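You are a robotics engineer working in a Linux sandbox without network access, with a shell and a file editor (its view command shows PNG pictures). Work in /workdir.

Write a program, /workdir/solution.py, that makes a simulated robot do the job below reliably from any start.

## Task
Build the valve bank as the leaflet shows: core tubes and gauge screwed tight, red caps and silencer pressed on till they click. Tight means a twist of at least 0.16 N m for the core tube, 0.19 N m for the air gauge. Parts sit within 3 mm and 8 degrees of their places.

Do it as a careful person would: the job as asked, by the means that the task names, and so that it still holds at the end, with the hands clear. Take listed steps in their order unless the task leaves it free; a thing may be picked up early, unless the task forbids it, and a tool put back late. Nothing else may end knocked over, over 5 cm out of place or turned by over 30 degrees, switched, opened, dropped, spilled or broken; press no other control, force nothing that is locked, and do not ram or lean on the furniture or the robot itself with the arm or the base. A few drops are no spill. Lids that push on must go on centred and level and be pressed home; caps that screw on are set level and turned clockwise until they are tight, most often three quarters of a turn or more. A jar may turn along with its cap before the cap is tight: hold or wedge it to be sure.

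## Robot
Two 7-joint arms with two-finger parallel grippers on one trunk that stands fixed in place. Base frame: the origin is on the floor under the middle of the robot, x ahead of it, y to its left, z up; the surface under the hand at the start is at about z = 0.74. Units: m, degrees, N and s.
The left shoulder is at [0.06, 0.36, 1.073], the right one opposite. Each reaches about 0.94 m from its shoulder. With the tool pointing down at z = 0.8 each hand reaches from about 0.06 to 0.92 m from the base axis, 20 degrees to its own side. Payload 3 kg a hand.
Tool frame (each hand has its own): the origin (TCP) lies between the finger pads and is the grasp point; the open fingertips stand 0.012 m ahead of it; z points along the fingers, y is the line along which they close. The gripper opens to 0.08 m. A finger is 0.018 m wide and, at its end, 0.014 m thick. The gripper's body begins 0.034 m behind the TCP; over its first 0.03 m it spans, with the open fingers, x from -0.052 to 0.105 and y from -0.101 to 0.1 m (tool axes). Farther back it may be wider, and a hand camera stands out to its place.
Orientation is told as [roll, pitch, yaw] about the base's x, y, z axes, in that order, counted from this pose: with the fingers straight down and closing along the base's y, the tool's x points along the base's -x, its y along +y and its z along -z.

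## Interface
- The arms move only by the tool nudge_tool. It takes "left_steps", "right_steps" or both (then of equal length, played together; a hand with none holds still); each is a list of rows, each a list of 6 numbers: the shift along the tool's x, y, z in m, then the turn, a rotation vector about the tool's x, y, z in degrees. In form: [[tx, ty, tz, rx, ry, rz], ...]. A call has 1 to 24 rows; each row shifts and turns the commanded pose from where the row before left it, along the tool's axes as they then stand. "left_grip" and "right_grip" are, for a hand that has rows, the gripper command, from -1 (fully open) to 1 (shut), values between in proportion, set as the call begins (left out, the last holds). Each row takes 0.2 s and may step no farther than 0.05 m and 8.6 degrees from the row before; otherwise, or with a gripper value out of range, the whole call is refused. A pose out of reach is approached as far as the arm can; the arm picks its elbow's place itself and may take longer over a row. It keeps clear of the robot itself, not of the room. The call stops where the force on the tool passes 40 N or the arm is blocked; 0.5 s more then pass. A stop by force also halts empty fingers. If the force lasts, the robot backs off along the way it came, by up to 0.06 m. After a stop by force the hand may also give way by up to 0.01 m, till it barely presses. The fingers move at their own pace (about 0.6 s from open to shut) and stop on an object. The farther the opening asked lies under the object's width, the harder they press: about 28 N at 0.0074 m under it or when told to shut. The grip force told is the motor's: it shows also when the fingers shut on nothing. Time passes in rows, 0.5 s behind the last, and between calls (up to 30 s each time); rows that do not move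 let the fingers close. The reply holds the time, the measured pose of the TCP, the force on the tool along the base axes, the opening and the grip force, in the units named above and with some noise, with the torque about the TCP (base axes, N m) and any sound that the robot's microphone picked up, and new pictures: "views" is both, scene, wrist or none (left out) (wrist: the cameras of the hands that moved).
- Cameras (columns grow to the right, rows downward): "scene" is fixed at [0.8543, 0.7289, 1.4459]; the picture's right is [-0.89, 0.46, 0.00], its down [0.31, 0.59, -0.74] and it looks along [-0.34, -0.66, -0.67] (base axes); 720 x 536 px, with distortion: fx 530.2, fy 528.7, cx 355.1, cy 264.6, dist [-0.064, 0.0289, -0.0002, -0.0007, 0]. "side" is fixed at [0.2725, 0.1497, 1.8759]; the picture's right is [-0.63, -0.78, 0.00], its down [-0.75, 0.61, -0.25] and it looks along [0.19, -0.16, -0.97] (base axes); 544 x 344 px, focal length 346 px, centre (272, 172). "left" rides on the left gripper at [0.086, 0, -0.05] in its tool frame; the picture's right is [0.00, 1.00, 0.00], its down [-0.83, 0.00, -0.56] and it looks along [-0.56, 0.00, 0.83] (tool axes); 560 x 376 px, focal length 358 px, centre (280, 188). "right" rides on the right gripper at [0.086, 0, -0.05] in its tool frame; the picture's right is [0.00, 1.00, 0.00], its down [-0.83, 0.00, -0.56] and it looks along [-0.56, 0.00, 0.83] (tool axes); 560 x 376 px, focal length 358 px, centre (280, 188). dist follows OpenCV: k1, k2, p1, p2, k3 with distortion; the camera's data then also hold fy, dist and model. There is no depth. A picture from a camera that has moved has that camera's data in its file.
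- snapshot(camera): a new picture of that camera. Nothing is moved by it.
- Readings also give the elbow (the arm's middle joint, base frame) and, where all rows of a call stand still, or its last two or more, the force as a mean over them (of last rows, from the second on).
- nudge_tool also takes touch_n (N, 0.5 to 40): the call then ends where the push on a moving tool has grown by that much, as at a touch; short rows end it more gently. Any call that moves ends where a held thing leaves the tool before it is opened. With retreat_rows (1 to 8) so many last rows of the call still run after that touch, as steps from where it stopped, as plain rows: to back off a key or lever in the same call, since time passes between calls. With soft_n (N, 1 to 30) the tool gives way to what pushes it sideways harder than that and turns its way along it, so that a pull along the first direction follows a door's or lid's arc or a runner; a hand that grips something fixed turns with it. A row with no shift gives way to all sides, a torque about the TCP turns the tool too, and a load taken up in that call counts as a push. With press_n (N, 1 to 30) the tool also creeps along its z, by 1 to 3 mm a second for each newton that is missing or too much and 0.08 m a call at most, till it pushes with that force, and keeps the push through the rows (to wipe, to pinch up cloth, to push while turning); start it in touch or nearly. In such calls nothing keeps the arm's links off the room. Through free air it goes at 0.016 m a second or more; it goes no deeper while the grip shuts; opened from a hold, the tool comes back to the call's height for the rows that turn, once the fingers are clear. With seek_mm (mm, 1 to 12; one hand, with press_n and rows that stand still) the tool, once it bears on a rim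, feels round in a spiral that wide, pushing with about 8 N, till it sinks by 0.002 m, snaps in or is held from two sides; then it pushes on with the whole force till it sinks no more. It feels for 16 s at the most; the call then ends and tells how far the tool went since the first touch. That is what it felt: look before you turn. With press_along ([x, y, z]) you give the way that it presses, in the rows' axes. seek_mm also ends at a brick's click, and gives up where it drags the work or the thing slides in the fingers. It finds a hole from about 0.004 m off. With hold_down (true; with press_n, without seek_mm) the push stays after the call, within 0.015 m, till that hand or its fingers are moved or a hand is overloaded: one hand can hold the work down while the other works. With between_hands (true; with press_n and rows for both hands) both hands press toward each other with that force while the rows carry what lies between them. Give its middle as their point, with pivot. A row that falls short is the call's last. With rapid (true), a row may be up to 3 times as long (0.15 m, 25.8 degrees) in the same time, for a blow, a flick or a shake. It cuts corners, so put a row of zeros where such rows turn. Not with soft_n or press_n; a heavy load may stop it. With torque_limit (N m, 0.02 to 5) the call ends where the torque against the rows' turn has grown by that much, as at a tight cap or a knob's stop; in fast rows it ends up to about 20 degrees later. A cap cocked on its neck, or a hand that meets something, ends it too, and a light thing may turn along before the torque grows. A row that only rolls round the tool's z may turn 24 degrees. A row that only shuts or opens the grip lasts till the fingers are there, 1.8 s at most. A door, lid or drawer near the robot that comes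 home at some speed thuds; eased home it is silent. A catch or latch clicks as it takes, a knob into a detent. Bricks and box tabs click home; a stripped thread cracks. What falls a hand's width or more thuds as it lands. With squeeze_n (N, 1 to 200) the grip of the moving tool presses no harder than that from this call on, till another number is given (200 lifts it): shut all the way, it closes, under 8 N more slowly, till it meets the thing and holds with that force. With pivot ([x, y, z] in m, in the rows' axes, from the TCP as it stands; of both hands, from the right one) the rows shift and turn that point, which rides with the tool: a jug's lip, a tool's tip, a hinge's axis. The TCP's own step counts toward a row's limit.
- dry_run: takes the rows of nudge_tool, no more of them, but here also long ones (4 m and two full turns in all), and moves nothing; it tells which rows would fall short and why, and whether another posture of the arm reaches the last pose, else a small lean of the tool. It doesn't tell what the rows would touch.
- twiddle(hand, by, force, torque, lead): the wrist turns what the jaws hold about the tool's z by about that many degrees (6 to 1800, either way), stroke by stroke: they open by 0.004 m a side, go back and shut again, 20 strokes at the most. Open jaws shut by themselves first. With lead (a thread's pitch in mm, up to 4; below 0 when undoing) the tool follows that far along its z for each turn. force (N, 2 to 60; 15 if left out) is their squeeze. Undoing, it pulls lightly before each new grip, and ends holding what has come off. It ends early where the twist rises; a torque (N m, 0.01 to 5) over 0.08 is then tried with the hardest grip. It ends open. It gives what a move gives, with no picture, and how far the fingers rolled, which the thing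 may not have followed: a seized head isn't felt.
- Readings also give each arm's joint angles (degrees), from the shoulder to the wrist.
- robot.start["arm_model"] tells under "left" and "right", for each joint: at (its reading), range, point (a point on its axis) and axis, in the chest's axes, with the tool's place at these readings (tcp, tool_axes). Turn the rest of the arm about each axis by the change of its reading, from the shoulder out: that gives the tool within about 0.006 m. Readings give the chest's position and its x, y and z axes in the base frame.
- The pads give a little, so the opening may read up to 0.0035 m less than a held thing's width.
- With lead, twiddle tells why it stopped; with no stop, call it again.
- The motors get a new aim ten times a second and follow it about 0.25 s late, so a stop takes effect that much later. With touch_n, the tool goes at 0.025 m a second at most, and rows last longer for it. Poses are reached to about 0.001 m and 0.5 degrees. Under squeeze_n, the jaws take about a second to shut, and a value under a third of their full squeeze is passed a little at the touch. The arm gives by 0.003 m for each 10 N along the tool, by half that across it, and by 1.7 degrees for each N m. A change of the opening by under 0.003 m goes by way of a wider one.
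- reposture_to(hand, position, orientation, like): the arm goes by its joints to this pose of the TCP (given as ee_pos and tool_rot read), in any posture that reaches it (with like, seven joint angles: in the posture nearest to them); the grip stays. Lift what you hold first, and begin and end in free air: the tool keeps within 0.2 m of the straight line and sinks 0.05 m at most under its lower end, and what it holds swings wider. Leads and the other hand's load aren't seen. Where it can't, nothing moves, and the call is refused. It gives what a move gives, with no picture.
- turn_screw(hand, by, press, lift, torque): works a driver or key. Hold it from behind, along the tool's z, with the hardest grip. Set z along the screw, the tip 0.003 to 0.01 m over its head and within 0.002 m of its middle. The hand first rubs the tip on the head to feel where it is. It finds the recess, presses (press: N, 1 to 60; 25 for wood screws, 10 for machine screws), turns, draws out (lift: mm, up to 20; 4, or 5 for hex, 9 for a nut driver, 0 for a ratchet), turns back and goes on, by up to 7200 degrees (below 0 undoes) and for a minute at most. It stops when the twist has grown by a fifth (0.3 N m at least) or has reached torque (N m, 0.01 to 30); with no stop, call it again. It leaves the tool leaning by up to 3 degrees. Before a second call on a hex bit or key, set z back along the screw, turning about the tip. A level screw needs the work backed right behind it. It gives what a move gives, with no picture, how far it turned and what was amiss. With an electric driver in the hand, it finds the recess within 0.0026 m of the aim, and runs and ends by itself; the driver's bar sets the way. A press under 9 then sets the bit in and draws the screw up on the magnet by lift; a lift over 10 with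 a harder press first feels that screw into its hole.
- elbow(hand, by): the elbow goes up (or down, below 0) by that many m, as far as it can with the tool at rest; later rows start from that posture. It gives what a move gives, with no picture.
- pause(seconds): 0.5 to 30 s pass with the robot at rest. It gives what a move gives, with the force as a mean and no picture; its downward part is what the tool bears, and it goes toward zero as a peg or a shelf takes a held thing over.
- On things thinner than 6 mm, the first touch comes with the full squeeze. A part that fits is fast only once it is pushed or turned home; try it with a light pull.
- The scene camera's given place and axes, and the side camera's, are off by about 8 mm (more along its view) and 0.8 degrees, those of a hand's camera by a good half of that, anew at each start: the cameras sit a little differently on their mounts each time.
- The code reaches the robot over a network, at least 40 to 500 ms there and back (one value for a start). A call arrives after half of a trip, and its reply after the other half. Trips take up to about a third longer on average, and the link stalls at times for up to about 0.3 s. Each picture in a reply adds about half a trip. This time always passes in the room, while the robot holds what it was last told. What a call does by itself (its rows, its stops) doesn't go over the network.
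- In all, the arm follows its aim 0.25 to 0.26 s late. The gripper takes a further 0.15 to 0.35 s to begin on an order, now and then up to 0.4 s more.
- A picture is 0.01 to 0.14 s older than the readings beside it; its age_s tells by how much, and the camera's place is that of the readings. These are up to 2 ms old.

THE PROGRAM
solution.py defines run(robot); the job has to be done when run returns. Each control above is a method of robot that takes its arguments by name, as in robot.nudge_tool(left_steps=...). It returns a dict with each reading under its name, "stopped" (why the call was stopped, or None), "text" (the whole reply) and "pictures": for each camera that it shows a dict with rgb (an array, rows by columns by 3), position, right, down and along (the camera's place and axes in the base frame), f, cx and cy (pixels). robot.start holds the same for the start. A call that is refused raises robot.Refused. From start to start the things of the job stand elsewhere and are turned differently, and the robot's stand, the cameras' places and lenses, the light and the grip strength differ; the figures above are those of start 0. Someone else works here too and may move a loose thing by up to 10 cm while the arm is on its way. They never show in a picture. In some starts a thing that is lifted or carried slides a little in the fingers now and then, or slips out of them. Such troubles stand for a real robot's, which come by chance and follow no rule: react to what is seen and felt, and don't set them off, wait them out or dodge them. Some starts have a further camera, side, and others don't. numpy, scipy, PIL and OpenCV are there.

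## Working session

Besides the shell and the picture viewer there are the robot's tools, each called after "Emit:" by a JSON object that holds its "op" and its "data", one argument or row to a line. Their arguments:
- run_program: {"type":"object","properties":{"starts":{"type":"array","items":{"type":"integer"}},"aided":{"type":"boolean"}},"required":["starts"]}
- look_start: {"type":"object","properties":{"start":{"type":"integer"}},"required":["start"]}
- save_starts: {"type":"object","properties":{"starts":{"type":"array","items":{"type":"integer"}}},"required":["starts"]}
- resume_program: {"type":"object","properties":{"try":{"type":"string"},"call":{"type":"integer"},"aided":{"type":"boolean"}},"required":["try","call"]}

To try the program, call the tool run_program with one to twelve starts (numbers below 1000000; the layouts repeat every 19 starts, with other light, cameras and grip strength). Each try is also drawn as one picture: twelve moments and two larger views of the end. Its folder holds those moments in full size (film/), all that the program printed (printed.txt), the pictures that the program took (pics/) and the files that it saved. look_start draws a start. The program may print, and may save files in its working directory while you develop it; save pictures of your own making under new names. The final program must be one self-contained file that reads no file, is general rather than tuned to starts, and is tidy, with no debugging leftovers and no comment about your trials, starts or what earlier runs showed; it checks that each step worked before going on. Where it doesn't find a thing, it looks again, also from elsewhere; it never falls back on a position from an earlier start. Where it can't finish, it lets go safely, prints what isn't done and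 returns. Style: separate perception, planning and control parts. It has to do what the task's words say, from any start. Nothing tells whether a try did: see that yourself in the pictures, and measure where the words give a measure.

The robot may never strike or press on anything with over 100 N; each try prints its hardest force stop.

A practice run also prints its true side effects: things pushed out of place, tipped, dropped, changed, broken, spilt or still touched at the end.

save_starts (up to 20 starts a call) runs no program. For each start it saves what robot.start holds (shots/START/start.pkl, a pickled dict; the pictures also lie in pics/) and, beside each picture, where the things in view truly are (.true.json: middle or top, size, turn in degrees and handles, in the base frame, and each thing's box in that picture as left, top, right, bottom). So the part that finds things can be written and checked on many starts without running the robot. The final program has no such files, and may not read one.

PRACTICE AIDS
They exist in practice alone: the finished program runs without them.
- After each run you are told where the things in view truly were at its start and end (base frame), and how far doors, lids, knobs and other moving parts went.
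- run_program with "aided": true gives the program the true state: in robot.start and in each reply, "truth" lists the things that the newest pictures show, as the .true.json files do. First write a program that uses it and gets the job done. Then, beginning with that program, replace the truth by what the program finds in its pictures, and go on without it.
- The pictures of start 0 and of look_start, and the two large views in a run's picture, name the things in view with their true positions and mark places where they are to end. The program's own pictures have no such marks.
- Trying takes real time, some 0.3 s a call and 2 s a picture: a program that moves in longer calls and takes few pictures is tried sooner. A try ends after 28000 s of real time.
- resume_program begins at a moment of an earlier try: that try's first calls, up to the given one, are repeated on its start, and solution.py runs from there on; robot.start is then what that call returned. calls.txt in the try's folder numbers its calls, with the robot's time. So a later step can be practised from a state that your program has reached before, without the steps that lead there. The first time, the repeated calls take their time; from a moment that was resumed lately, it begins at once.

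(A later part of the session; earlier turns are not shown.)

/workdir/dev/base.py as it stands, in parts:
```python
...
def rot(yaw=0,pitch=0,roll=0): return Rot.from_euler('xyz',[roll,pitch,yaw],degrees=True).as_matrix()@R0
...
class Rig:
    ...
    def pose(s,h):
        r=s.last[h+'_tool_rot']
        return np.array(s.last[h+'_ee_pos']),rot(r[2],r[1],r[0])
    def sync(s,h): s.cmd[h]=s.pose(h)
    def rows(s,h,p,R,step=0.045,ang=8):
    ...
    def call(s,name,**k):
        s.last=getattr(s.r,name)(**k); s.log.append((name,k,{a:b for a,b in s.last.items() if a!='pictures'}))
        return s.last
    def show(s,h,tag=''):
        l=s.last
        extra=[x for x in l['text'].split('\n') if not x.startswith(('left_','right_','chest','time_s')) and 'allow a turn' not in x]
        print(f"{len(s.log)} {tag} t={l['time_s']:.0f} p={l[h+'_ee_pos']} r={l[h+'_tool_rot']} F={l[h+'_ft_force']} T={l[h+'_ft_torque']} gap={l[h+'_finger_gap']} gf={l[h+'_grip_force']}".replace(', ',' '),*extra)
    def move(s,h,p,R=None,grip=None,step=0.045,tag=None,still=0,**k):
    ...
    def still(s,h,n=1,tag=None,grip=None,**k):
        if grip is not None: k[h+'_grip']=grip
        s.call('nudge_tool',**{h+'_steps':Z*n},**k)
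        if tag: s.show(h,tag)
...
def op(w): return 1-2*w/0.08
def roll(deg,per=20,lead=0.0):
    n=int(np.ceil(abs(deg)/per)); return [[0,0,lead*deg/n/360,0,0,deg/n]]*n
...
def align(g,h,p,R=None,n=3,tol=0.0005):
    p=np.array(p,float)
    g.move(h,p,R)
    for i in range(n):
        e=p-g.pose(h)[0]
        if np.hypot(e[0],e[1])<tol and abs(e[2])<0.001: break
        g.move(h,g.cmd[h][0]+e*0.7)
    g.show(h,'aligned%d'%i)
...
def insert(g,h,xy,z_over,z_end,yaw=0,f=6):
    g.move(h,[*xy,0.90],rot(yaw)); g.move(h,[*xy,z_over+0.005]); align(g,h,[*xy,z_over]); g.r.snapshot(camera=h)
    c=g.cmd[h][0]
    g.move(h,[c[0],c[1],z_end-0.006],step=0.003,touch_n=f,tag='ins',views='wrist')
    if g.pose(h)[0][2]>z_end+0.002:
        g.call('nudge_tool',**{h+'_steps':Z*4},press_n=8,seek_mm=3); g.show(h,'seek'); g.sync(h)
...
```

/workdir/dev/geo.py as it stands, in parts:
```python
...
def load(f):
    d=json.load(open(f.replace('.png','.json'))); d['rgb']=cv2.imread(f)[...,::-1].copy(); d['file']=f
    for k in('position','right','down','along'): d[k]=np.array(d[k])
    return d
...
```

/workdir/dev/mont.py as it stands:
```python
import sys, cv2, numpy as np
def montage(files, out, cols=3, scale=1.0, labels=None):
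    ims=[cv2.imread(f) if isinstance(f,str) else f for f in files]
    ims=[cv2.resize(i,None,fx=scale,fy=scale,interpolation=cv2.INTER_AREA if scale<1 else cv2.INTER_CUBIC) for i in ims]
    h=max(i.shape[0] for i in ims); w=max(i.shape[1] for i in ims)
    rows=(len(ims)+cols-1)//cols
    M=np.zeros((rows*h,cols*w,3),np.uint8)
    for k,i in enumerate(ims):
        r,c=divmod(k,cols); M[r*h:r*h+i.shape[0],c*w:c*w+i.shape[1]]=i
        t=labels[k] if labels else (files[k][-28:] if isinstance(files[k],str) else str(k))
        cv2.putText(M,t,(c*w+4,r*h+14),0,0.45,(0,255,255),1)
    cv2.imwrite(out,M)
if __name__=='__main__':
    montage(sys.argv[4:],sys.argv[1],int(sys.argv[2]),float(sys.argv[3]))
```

```bash
cd /workdir; cat runs/007*/printed.txt | sed 's/; the commanded pose.*got//; s/; the commanded pose is now the measured one//; s/the force on the tool changed by as much as was asked/TOUCH/; s/the torque grew by the amount asked/TORQUE/; s/stopped in //; s/ (left hand)//' | cut -c1-300
```

```text
5 aligned0 t=6 p=[0.4512 0.1532 0.7767] r=[0.0 0.0 0.0] F=[0.4 -0.1 -0.1] T=[0.0 0.01 0.0] gap=0.0401 gf=0.0
6 grip t=7 p=[0.4511 0.1532 0.7767] r=[0.0 0.0 0.0] F=[-0.7 -0.5 -0.6] T=[0.02 0.01 0.02] gap=0.011 gf=27.7
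7 up t=9 p=[0.4509 0.1524 0.9005] r=[0.0 0.0 0.0] F=[-0.1 0.0 -0.6] T=[0.01 0.04 0.03] gap=0.011 gf=28.4
11 aligned1 t=14 p=[0.5679 0.0709 0.8227] r=[0.0 0.0 0.0] F=[0.0 -0.1 -0.8] T=[0.04 -0.03 -0.01] gap=0.011 gf=28.5
12 ins t=16 p=[0.5679 0.0705 0.8049] r=[0.0 0.0 0.0] F=[0.4 0.0 0.3] T=[0.0 0.02 0.01] gap=0.011 gf=27.8 row 8: TOUCH
21 aligned2 t=29 p=[0.403 0.1504 0.7741] r=[0.0 0.0 0.0] F=[-0.2 0.3 -0.4] T=[0.02 -0.02 0.01] gap=0.0499 gf=0.0
22 grip t=30 p=[0.4031 0.1504 0.7742] r=[0.0 0.0 0.0] F=[-0.5 -1.1 0.4] T=[0.01 -0.01 0.0] gap=0.0001 gf=19.8
23 up t=32 p=[0.4018 0.1485 0.8996] r=[0.0 -0.1 0.0] F=[0.1 0.2 0.5] T=[0.02 -0.03 0.01] gap=0.0001 gf=19.6
27 aligned1 t=37 p=[0.5684 0.0714 0.8459] r=[0.0 0.0 0.0] F=[1.6 -0.1 0.6] T=[-0.02 0.02 0.02] gap=0.0001 gf=19.1
28 ins t=40 p=[0.5679 0.0718 0.8184] r=[0.0 0.0 0.1] F=[-0.7 0.0 0.1] T=[-0.06 0.03 -0.03] gap=0.0001 gf=18.8 row 12: TOUCH
29 seek t=58 p=[0.5686 0.0732 0.8184] r=[-0.4 -0.3 -0.5] F=[-1.8 -2.9 10.1] T=[-0.11 -0.01 -0.02] gap=0.0001 gf=20.0 the left tool went since the first touch: [0.0011, 0.0015, 0.0004]
30 turn t=62 p=[0.5686 0.0746 0.8182] r=[-0.1 0.4 99.8] F=[-0.3 -0.6 10.9] T=[-0.02 0.04 -0.01] gap=0.0001 gf=19.2
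35 turn t=74 p=[0.5677 0.0736 0.8146] r=[-0.1 0.4 100.0] F=[-2.7 -3.9 5.4] T=[-0.02 0.04 0.0] gap=0.0107 gf=28.0
40 turn t=84 p=[0.5679 0.0733 0.8126] r=[0.1 0.2 100.1] F=[-3.4 -3.8 4.8] T=[-0.02 0.11 0.03] gap=0.0104 gf=27.8
45 turn t=95 p=[0.5674 0.0735 0.8115] r=[-0.1 0.5 100.0] F=[-0.3 -4.9 3.5] T=[0.01 0.04 0.03] gap=0.0104 gf=28.3
50 turn t=106 p=[0.5677 0.0733 0.8095] r=[-0.2 0.4 100.0] F=[-0.1 -5.2 3.7] T=[-0.09 0.02 -0.01] gap=0.0108 gf=27.9
55 turn t=117 p=[0.5679 0.073 0.8083] r=[0.0 0.5 100.2] F=[-0.1 -4.3 2.3] T=[-0.04 0.0 -0.01] gap=0.0111 gf=27.7
60 turn t=128 p=[0.5675 0.0723 0.8078] r=[-0.1 0.1 100.2] F=[-0.2 -5.7 2.6] T=[-0.05 -0.01 0.01] gap=0.0113 gf=28.7
68 lim0.12 t=143 p=[0.5673 0.0723 0.8066] r=[-0.2 -0.1 -48.9] F=[-1.0 -8.2 -1.1] T=[-0.14 0.04 0.03] gap=0.0108 gf=28.2
73 lim0.16 t=153 p=[0.5674 0.0726 0.8065] r=[-0.4 -0.4 -48.1] F=[-1.6 -7.4 0.2] T=[-0.1 0.03 0.02] gap=0.0108 gf=28.3
78 lim0.20 t=164 p=[0.5671 0.0727 0.8058] r=[-0.2 -0.3 -47.9] F=[-1.8 -7.4 0.6] T=[-0.13 0.03 0.02] gap=0.011 gf=27.6
83 lim0.24 t=174 p=[0.5676 0.0729 0.8059] r=[-0.4 -0.3 -48.2] F=[-2.0 -7.6 0.9] T=[-0.16 0.08 0.02] gap=0.0109 gf=28.4
88 lim0.28 t=184 p=[0.5676 0.0723 0.8058] r=[-0.1 -0.4 -48.0] F=[-2.1 -6.5 0.3] T=[-0.16 0.06 -0.01] gap=0.0111 gf=28.6
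93 lim0.32 t=194 p=[0.5671 0.0726 0.8066] r=[-0.2 -0.2 -47.9] F=[-1.6 -5.2 1.3] T=[-0.07 0.09 0.0] gap=0.011 gf=28.1
105 aligned2 t=208 p=[0.4264 0.0891 0.7643] r=[0.0 0.1 -56.3] F=[0.0 0.4 -0.3] T=[0.0 -0.01 0.0] gap=0.05 gf=0.0
106 grip t=210 p=[0.4264 0.0891 0.7642] r=[0.0 0.1 -56.3] F=[1.1 -0.4 0.0] T=[0.0 0.0 0.0] gap=0.0301 gf=27.8
107 up t=212 p=[0.4259 0.0894 0.9003] r=[0.0 0.2 -56.3] F=[-0.1 -0.4 -0.5] T=[-0.03 0.01 -0.02] gap=0.0301 gf=28.1
   truth valve coil [0.439, 0.07, 0.893] [0.03, 0.076, 0.034] -146.0 0 [0.876, 0.91]
114 aligned2 t=219 p=[0.5684 0.071 0.8598] r=[-0.1 0.0 -0.4] F=[0.1 0.0 -0.7] T=[0.02 0.01 0.0] gap=0.0301 gf=28.3
115 ins t=223 p=[0.5684 0.0704 0.8229] r=[-0.1 0.0 -0.5] F=[-0.6 -0.7 0.1] T=[-0.01 0.04 0.03] gap=0.0301 gf=27.8 row 15: TOUCH
116 seek t=227 p=[0.5654 0.0705 0.8058] r=[-0.1 -5.4 0.2] F=[-1.3 -0.4 1.0] T=[-0.02 -0.01 -0.02] gap=0.0301 gf=27.9 the left tool went since the first touch: [-0.003, 0.0001, -0.0163] row 4: it sank and bears again, or is held from two sides
   truth valve coil [0.589, 0.071, 0.801] [0.03, 0.076, 0.034] -90.0 6 [0.78, 0.822]
   truth valve coil [0.589, 0.071, 0.801] [0.03, 0.076, 0.034] -90.0 6 [0.78, 0.822]
125 aligned0 t=237 p=[0.6343 0.3853 0.7544] r=[-0.3 0.0 -0.1] F=[0.1 0.9 -0.1] T=[0.01 0.02 0.02] gap=0.0498 gf=0.0
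126 grip t=239 p=[0.6341 0.3848 0.7546] r=[-0.3 0.0 -0.1] F=[0.1 1.0 -0.6] T=[0.01 0.02 -0.02] gap=0.0231 gf=27.4
127 up t=241 p=[0.6342 0.3854 0.899] r=[-0.3 0.0 -0.1] F=[0.4 -0.5 0.6] T=[0.01 -0.01 -0.02] gap=0.0229 gf=27.7
131 aligned1 t=246 p=[0.5687 0.0711 0.8519] r=[-0.3 0.0 -0.1] F=[0.0 0.1 -0.6] T=[-0.02 0.0 0.0] gap=0.0229 gf=28.0
132 ins t=248 p=[0.5683 0.0711 0.839] r=[-0.3 0.0 -0.2] F=[-0.3 -3.1 0.0] T=[0.01 -0.05 -0.01] gap=0.0229 gf=28.3 row 6: TOUCH
133 press10 t=250 p=[0.5681 0.0704 0.8369] r=[-0.3 -0.1 -0.2] F=[-3.0 -3.4 11.8] T=[0.08 0.07 0.02] gap=0.0229 gf=27.9 heard: snap
134 press14 t=252 p=[0.5681 0.0704 0.8368] r=[-0.4 -0.2 -0.3] F=[-4.6 -2.1 14.5] T=[-0.01 0.08 -0.06] gap=0.0229 gf=28.0
135 press18 t=254 p=[0.5682 0.0704 0.8367] r=[-0.5 -0.3 -0.3] F=[-6.7 -1.2 18.5] T=[-0.03 0.03 -0.02] gap=0.0229 gf=28.2
136 press24 t=256 p=[0.5692 0.0699 0.8339] r=[-0.4 -0.3 -0.2] F=[-5.3 1.2 20.4] T=[0.08 0.06 -0.03] gap=0.0235 gf=27.9
   truth coil cap [0.568, 0.07, 0.83] [0.024, 0.024, 0.014] 11.0 0 [0.823, 0.837]
147 aligned2 t=268 p=[0.6632 0.2901 0.7796] r=[0.3 0.4 0.1] F=[0.2 0.3 -0.5] T=[0.0 0.03 0.03] gap=0.05 gf=0.0
148 grip t=270 p=[0.6632 0.2901 0.7797] r=[0.3 0.4 0.1] F=[-0.4 -0.5 0.1] T=[0.01 0.04 0.0] gap=0.0149 gf=28.4
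149 up t=272 p=[0.6613 0.2913 0.8897] r=[0.3 0.4 0.1] F=[0.4 0.0 -0.9] T=[0.0 0.04 -0.02] gap=0.0149 gf=28.1
155 aligned2 t=278 p=[0.5688 0.1311 0.8212] r=[0.3 0.4 0.1] F=[-0.1 -1.6 -0.5] T=[-0.02 -0.02 0.01] gap=0.0149 gf=28.3
156 ins t=281 p=[0.568 0.1302 0.8037] r=[0.1 0.2 0.1] F=[1.0 -0.2 -3.2] T=[-0.01 0.0 0.04] gap=0.0149 gf=28.3 heard: snap row 9: TOUCH
157 press10 t=283 p=[0.568 0.1302 0.8037] r=[0.0 0.1 0.0] F=[-3.2 -1.4 10.4] T=[-0.02 0.05 -0.02] gap=0.0149 gf=27.7
158 press14 t=285 p=[0.568 0.1302 0.8037] r=[0.0 0.0 0.0] F=[-5.0 -0.8 14.2] T=[-0.02 0.04 -0.01] gap=0.0149 gf=27.7
159 press18 t=287 p=[0.568 0.1302 0.8037] r=[0.0 0.0 0.0] F=[-7.1 0.8 18.4] T=[0.04 0.03 -0.03] gap=0.0149 gf=28.1
160 press24 t=289 p=[0.5686 0.1303 0.8021] r=[-0.2 -0.1 -0.1] F=[-8.6 2.0 23.9] T=[-0.09 0.04 -0.11] gap=0.015 gf=28.0
172 aligned2 t=304 p=[0.6254 -0.1679 0.7881] r=[0.2 -0.1 60.0] F=[2.1 -2.2 11.7] T=[0.12 0.33 0.03] gap=0.0596 gf=0.1
173 grip t=306 p=[0.6221 -0.1652 0.7879] r=[0.6 0.0 60.1] F=[-8.9 3.6 13.3] T=[0.06 0.36 -0.02] gap=0.041 gf=28.0
174 up t=308 p=[0.6262 -0.1684 0.9002] r=[0.0 0.0 59.9] F=[-1.6 0.0 -1.0] T=[0.03 -0.08 0.03] gap=0.041 gf=27.8
180 aligned2 t=316 p=[0.5677 -0.1693 0.8187] r=[0.0 -0.1 0.3] F=[-0.9 -0.2 -1.4] T=[-0.01 -0.02 0.0] gap=0.041 gf=28.1
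181 ins t=318 p=[0.5686 -0.1697 0.812] r=[0.1 -0.1 0.3] F=[-0.8 -0.4 0.0] T=[0.04 0.02 0.02] gap=0.041 gf=27.5 row 4 (right hand): TOUCH
183 turn t=321 p=[0.5671 -0.1704 0.8125] r=[-0.5 -0.1 -144.9] F=[-3.1 -5.5 2.6] T=[0.27 0.16 0.04] gap=0.0408 gf=26.8 right hand out of reach, approached as far as the arm can: row 8 (row 8: joint 7 at its end (1 is at the shoulder); short by 0.0 m and 15.0 degrees)
188 turn t=332 p=[0.5672 -0.1705 0.8113] r=[0.0 -0.3 -145.2] F=[-4.2 -4.6 -0.2] T=[-0.01 -0.01 -0.01] gap=0.0406 gf=28.2
193 turn t=342 p=[0.5676 -0.1701 0.81] r=[-0.1 -0.2 -145.4] F=[-2.8 -4.6 1.1] T=[0.05 -0.01 0.02] gap=0.0406 gf=27.8
198 turn t=352 p=[0.5674 -0.1701 0.8088] r=[0.0 -0.1 -144.9] F=[-2.3 -2.4 2.8] T=[0.01 -0.01 0.0] gap=0.0411 gf=28.2
203 turn t=362 p=[0.5673 -0.1704 0.8068] r=[0.1 -0.2 -145.0] F=[-3.2 -3.5 0.4] T=[-0.01 -0.01 -0.01] gap=0.0408 gf=28.0
208 turn t=372 p=[0.5685 -0.169 0.8068] r=[0.0 -0.1 -119.1] F=[0.4 0.5 -0.2] T=[0.02 0.02 0.03] gap=0.0411 gf=27.6 row 13 (right hand): TORQUE
213 lim0.12 t=378 p=[0.5678 -0.1697 0.8068] r=[0.0 0.2 -0.6] F=[-0.1 -0.6 0.1] T=[0.02 -0.02 -0.13] gap=0.0407 gf=27.5 row 2 (right hand): TORQUE
218 lim0.16 t=384 p=[0.5677 -0.1697 0.8068] r=[0.0 0.2 -2.8] F=[0.0 0.2 0.1] T=[-0.02 0.01 -0.15] gap=0.0405 gf=27.9 row 2 (right hand): TORQUE
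223 lim0.20 t=389 p=[0.5677 -0.1697 0.8068] r=[0.0 0.2 -2.3] F=[-0.5 0.4 -0.3] T=[-0.01 0.0 -0.28] gap=0.0403 gf=28.1 row 3 (right hand): TORQUE
228 lim0.24 t=395 p=[0.5678 -0.1697 0.8068] r=[0.0 0.2 -2.3] F=[-0.2 0.0 0.2] T=[-0.03 0.02 -0.21] gap=0.0408 gf=28.1 row 3 (right hand): TORQUE
233 lim0.28 t=401 p=[0.5678 -0.1697 0.8068] r=[0.0 0.2 -3.4] F=[0.3 1.1 -0.8] T=[0.01 -0.03 -0.2] gap=0.0406 gf=28.1 row 3 (right hand): TORQUE
238 lim0.32 t=407 p=[0.5679 -0.1697 0.8068] r=[0.0 0.2 -4.4] F=[-0.1 0.6 -0.1] T=[0.0 0.0 -0.04] gap=0.0406 gf=28.2 row 3 (right hand): TORQUE
```

```bash
cd /workdir; ls -l --time-style=full-iso runs/007_start0/ | head; L=$(ls runs/007_start0/pics/*left.png); echo $L | wc -w; python3 dev/mont.py view/m1.png 6 0.58 $(ls runs/007_start0/pics/*left.png | sed -n '2,11p;25,43p') $(ls runs/007_start0/pics/*right.png | sed -n '2,7p;$p')
```

```text
total 2372
-rw-r--r-- 1 agent agent    5510 1970-01-01 00:00:00.000000000 +0000 calls.txt
drwxr-xr-x 2 agent agent    4096 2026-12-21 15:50:53.987962869 +0000 film
-rw-r--r-- 1 agent agent 1403546 1970-01-01 00:00:00.000000000 +0000 film.png
-rw-r--r-- 1 agent agent  985732 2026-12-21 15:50:27.571961802 +0000 log.pkl
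drwxr-xr-x 2 agent agent    4096 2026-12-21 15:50:27.528171417 +0000 pics
-rw-r--r-- 1 agent agent    9993 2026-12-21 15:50:20.063961498 +0000 printed.txt
-rw-r--r-- 1 agent agent    6538 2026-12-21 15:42:10.980380376 +0000 solution.py
47
```

View /workdir/view/m1.png

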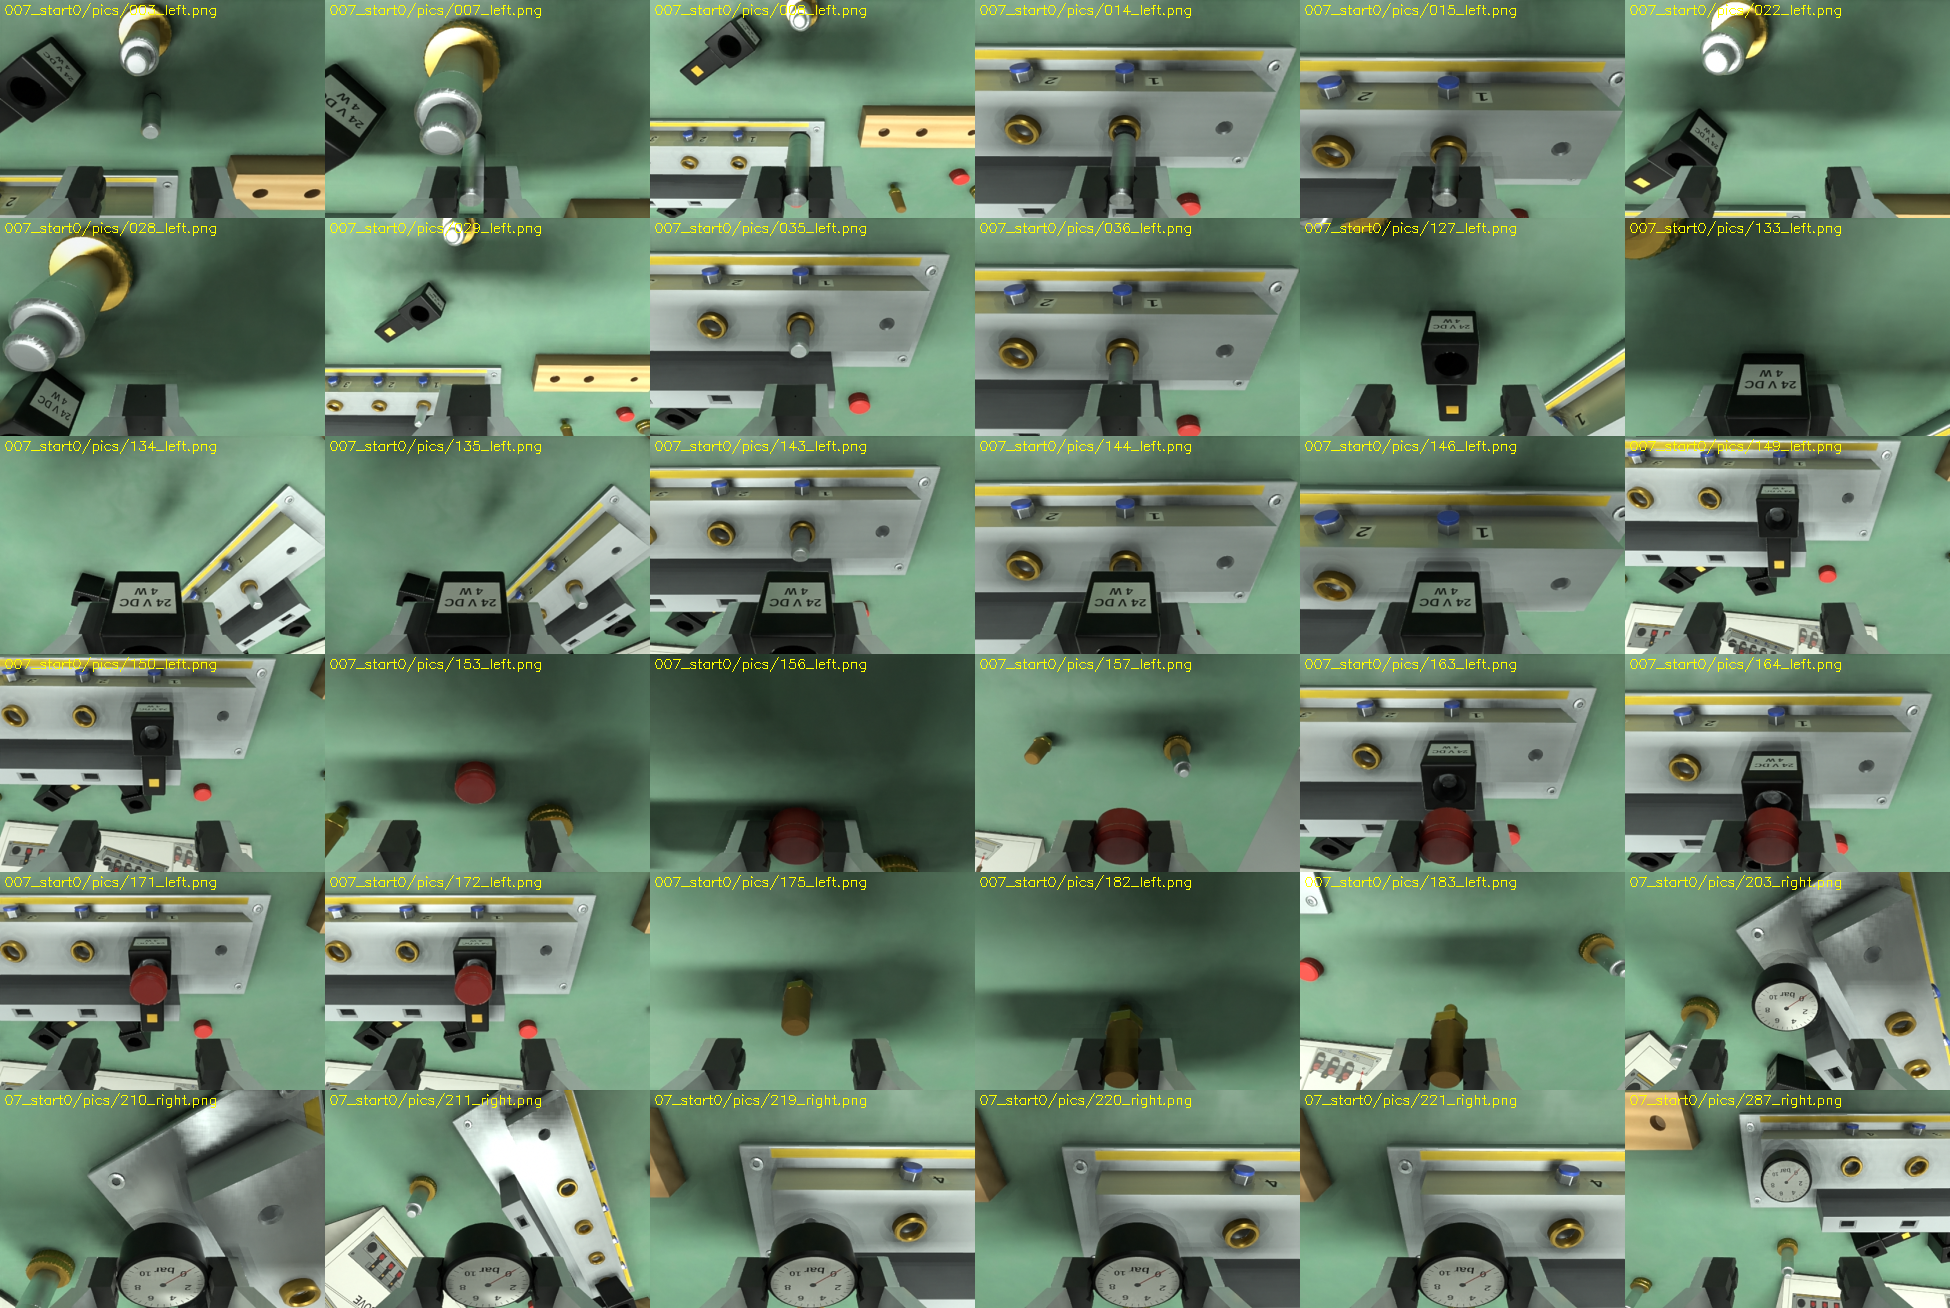

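```bash
cd /workdir; python3 - <<'E'
import sys; sys.path.insert(0,'dev')
from geo import *
from mont import montage
T=json.load(open('shots/13/pics/000_left.true.json'))['things']
for t in T:
    if t['tilt']: print(t)
ims=[cv2.imread(f'shots/{s}/pics/000_{c}.png') for s,c in ((13,'left'),(10,'right'),(17,'right'),(18,'right'),(5,'left'),(8,'right'),(15,'right'),(2,'right'),(9,'left'))]
montage(ims,'view/m1.png',3,1.1,labels='13 10 17 18 5 8 15 2 9'.split())
E
```

```text
{'name': 'valve plunger', 'centre': [0.718, 0.403, 0.746], 'size': [0.012, 0.012, 0.038], 'yaw': -177.0, 'tilt': 90, 'foot_top_z': [0.739, 0.753], 'box': [405, 154, 443, 167]}
```

View /workdir/view/m1.png

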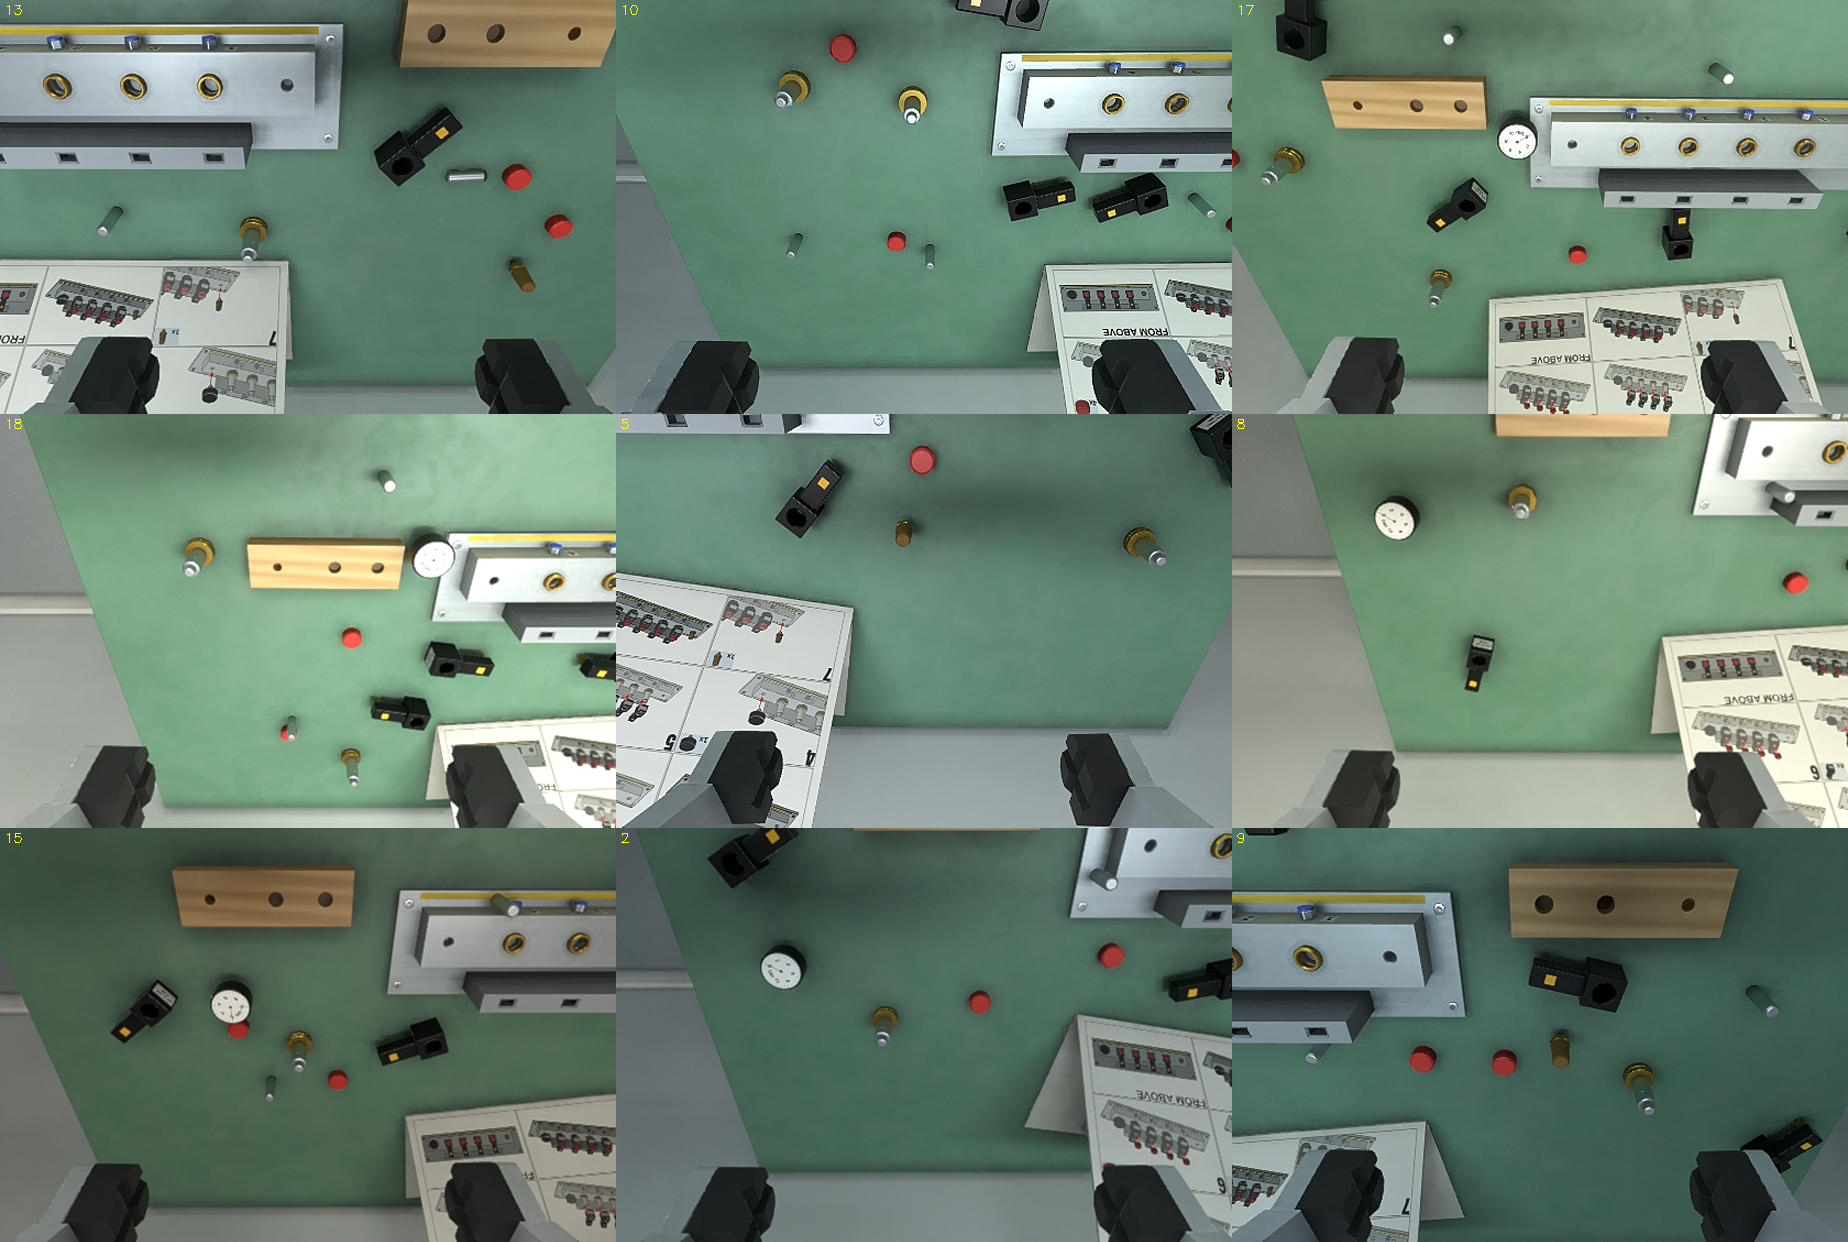

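```bash
cd /workdir; cat > dev/e5.py <<'E'
def where(g,c,name,near):
    r=g.r.snapshot(camera=c)
    L=[t for t in r['truth'] if t['name']==name]
    t=min(L,key=lambda t:np.hypot(t['centre'][0]-near[0],t['centre'][1]-near[1]))
    print('  at',t['name'],t['centre'],t['yaw'],t['tilt'],t['foot_top_z']); return t
def pick2(g,h,name,xy,z,yaw,w,pitch=0,sq=200,off=0):
    R=rot(yaw,pitch)
    g.move(h,[*xy,0.90]-R[:,2]*0.03,R,grip=op(w)); 
    t=where(g,h,name,xy); xy=np.array(t['centre'][:2])+off
    g.move(h,[*xy,z]-R[:,2]*0.06); g.move(h,[*xy,z]-R[:,2]*0.002,step=0.015); align(g,h,[*xy,z],n=1)
    g.still(h,grip=1,tag='grip',squeeze_n=sq,views='wrist'); where(g,'scene',name,xy)
    g.move(h,[*xy,0.88],tag='up',still=2); where(g,h,name,xy); 
    return xy
def s0(g):
    h='left'; S=[0.5683,0.0711]
    g.move(h,[0.5,0.3,0.95])
    pick2(g,h,'core tube',(0.672,0.436),0.774,0,0.05)
    insert(g,h,S,0.846,0.8135,yaw=70)
    for i in range(5):
        g.call('nudge_tool',left_steps=roll(300,24,0.001),torque_limit=0.12) ; g.show(h,'turn')
        stop=g.last['stopped']
        g.still(h,grip=op(0.028)); g.sync(h)
        y=g.last[h+'_tool_rot'][2]; y=y-360 if y>90 else y
        g.call('nudge_tool',left_steps=roll(y-70,24))
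        if stop: break
        g.still(h,grip=1)
    where(g,h,'core tube',S)
    for L in (0.12,0.16,0.2,0.24,0.28):
        g.still(h,grip=1); g.call('nudge_tool',left_steps=roll(24,2),torque_limit=L); g.show(h,'lim%.2f'%L); g.still(h,grip=op(0.028)); where(g,h,'core tube',S)
    for tq in (0.2,0.3):
        g.call('twiddle',hand=h,by=60,force=30,torque=tq,lead=1.0); g.show(h,'twiddle'); where(g,h,'core tube',S)
    g.still(h,grip=1); g.call('nudge_tool',left_steps=roll(-24,2),torque_limit=0.1); g.show(h,'undo.1'); where(g,h,'core tube',S)
    g.still(h,grip=op(0.028)); g.sync(h); g.move(h,[*S,0.90]); g.move(h,[*S,0.90],rot(-56))
    a=np.radians(-56); off=-0.0225*np.array([np.cos(a),np.sin(a)])
    pick2(g,h,'valve coil',(0.439,0.07),0.764,-56,0.05,off=off)
    insert(g,h,S,0.862,0.812)
    where(g,h,'valve coil',[0.59,0.071])
    g.still(h,grip=op(0.045)); g.move(h,[*S,0.90]); where(g,h,'valve coil',[0.59,0.071])
    pick2(g,h,'coil cap',(0.634,0.385),0.7535,0,0.05)
    insert(g,h,S,0.848,0.84)
    g.call('nudge_tool',left_steps=Z*6,press_n=12); g.show(h,'press'); g.sync(h)
    g.still(h,grip=op(0.045)); g.move(h,[*S,0.90]); where(g,h,'coil cap',S)
def s13(g):
    h='left'
    xy=pick2(g,h,'valve plunger',(0.718,0.403),0.7565,90,0.028,pitch=-35,off=np.array([0,-0.012]))
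    g.move(h,[0.6,0.3,0.95],rot(90,0)); where(g,h,'valve plunger',[0.6,0.3]); g.r.snapshot(camera='scene')
    g.move(h,[0.6,0.3,0.95],rot(0,0)); g.r.snapshot(camera='scene')
    g.move(h,[0.6,0.3,0.90],rot(0,55),tag='tilt'); where(g,h,'valve plunger',[0.6,0.3]); g.r.snapshot(camera='scene')
def s17(g):
    h='right'
    for p in (-10,-15,-20,-25,-30):
        try: r=g.r.dry_run(right_steps=[g.rows(h,[0.894,-0.343,0.774],rot(0,p),5,500)[0]]); print(p,r['text'][:300])
        except Exception as e: print(e)
    pick2(g,h,'core tube',(0.894,-0.343),0.778,0,0.05,pitch=-20)
    h='left'
    pick2(g,h,'valve plunger',(0.814,0.403),0.772,0,0.03,pitch=-15)
    g.move(h,[0.7,0.6,0.9],grip=-1)
    pick2(g,h,'core tube',(0.894,0.398),0.778,0,0.05,pitch=-30,sq=8)
def run(robot):
    g=Rig(robot); x=robot.start['left_ee_pos'][0]
    (s0 if abs(x-0.5188)<3e-4 else s13 if abs(x-0.6049)<3e-4 else s17)(g)
E
cat dev/base.py dev/e5.py > solution.py; cat > dev/pr.sh <<'E'
#!/bin/bash
cat "$@" | sed 's/; the commanded pose.*got//; s/; the commanded pose is now the measured one//; s/the force on the tool changed by as much as was asked/TOUCH/; s/the torque grew by the amount asked/TORQUE/; s/stopped in //; s/ (left hand)//; s/ (right hand)//' | cut -c1-330
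E
chmod +x dev/pr.sh
```

```text
(no output)
```

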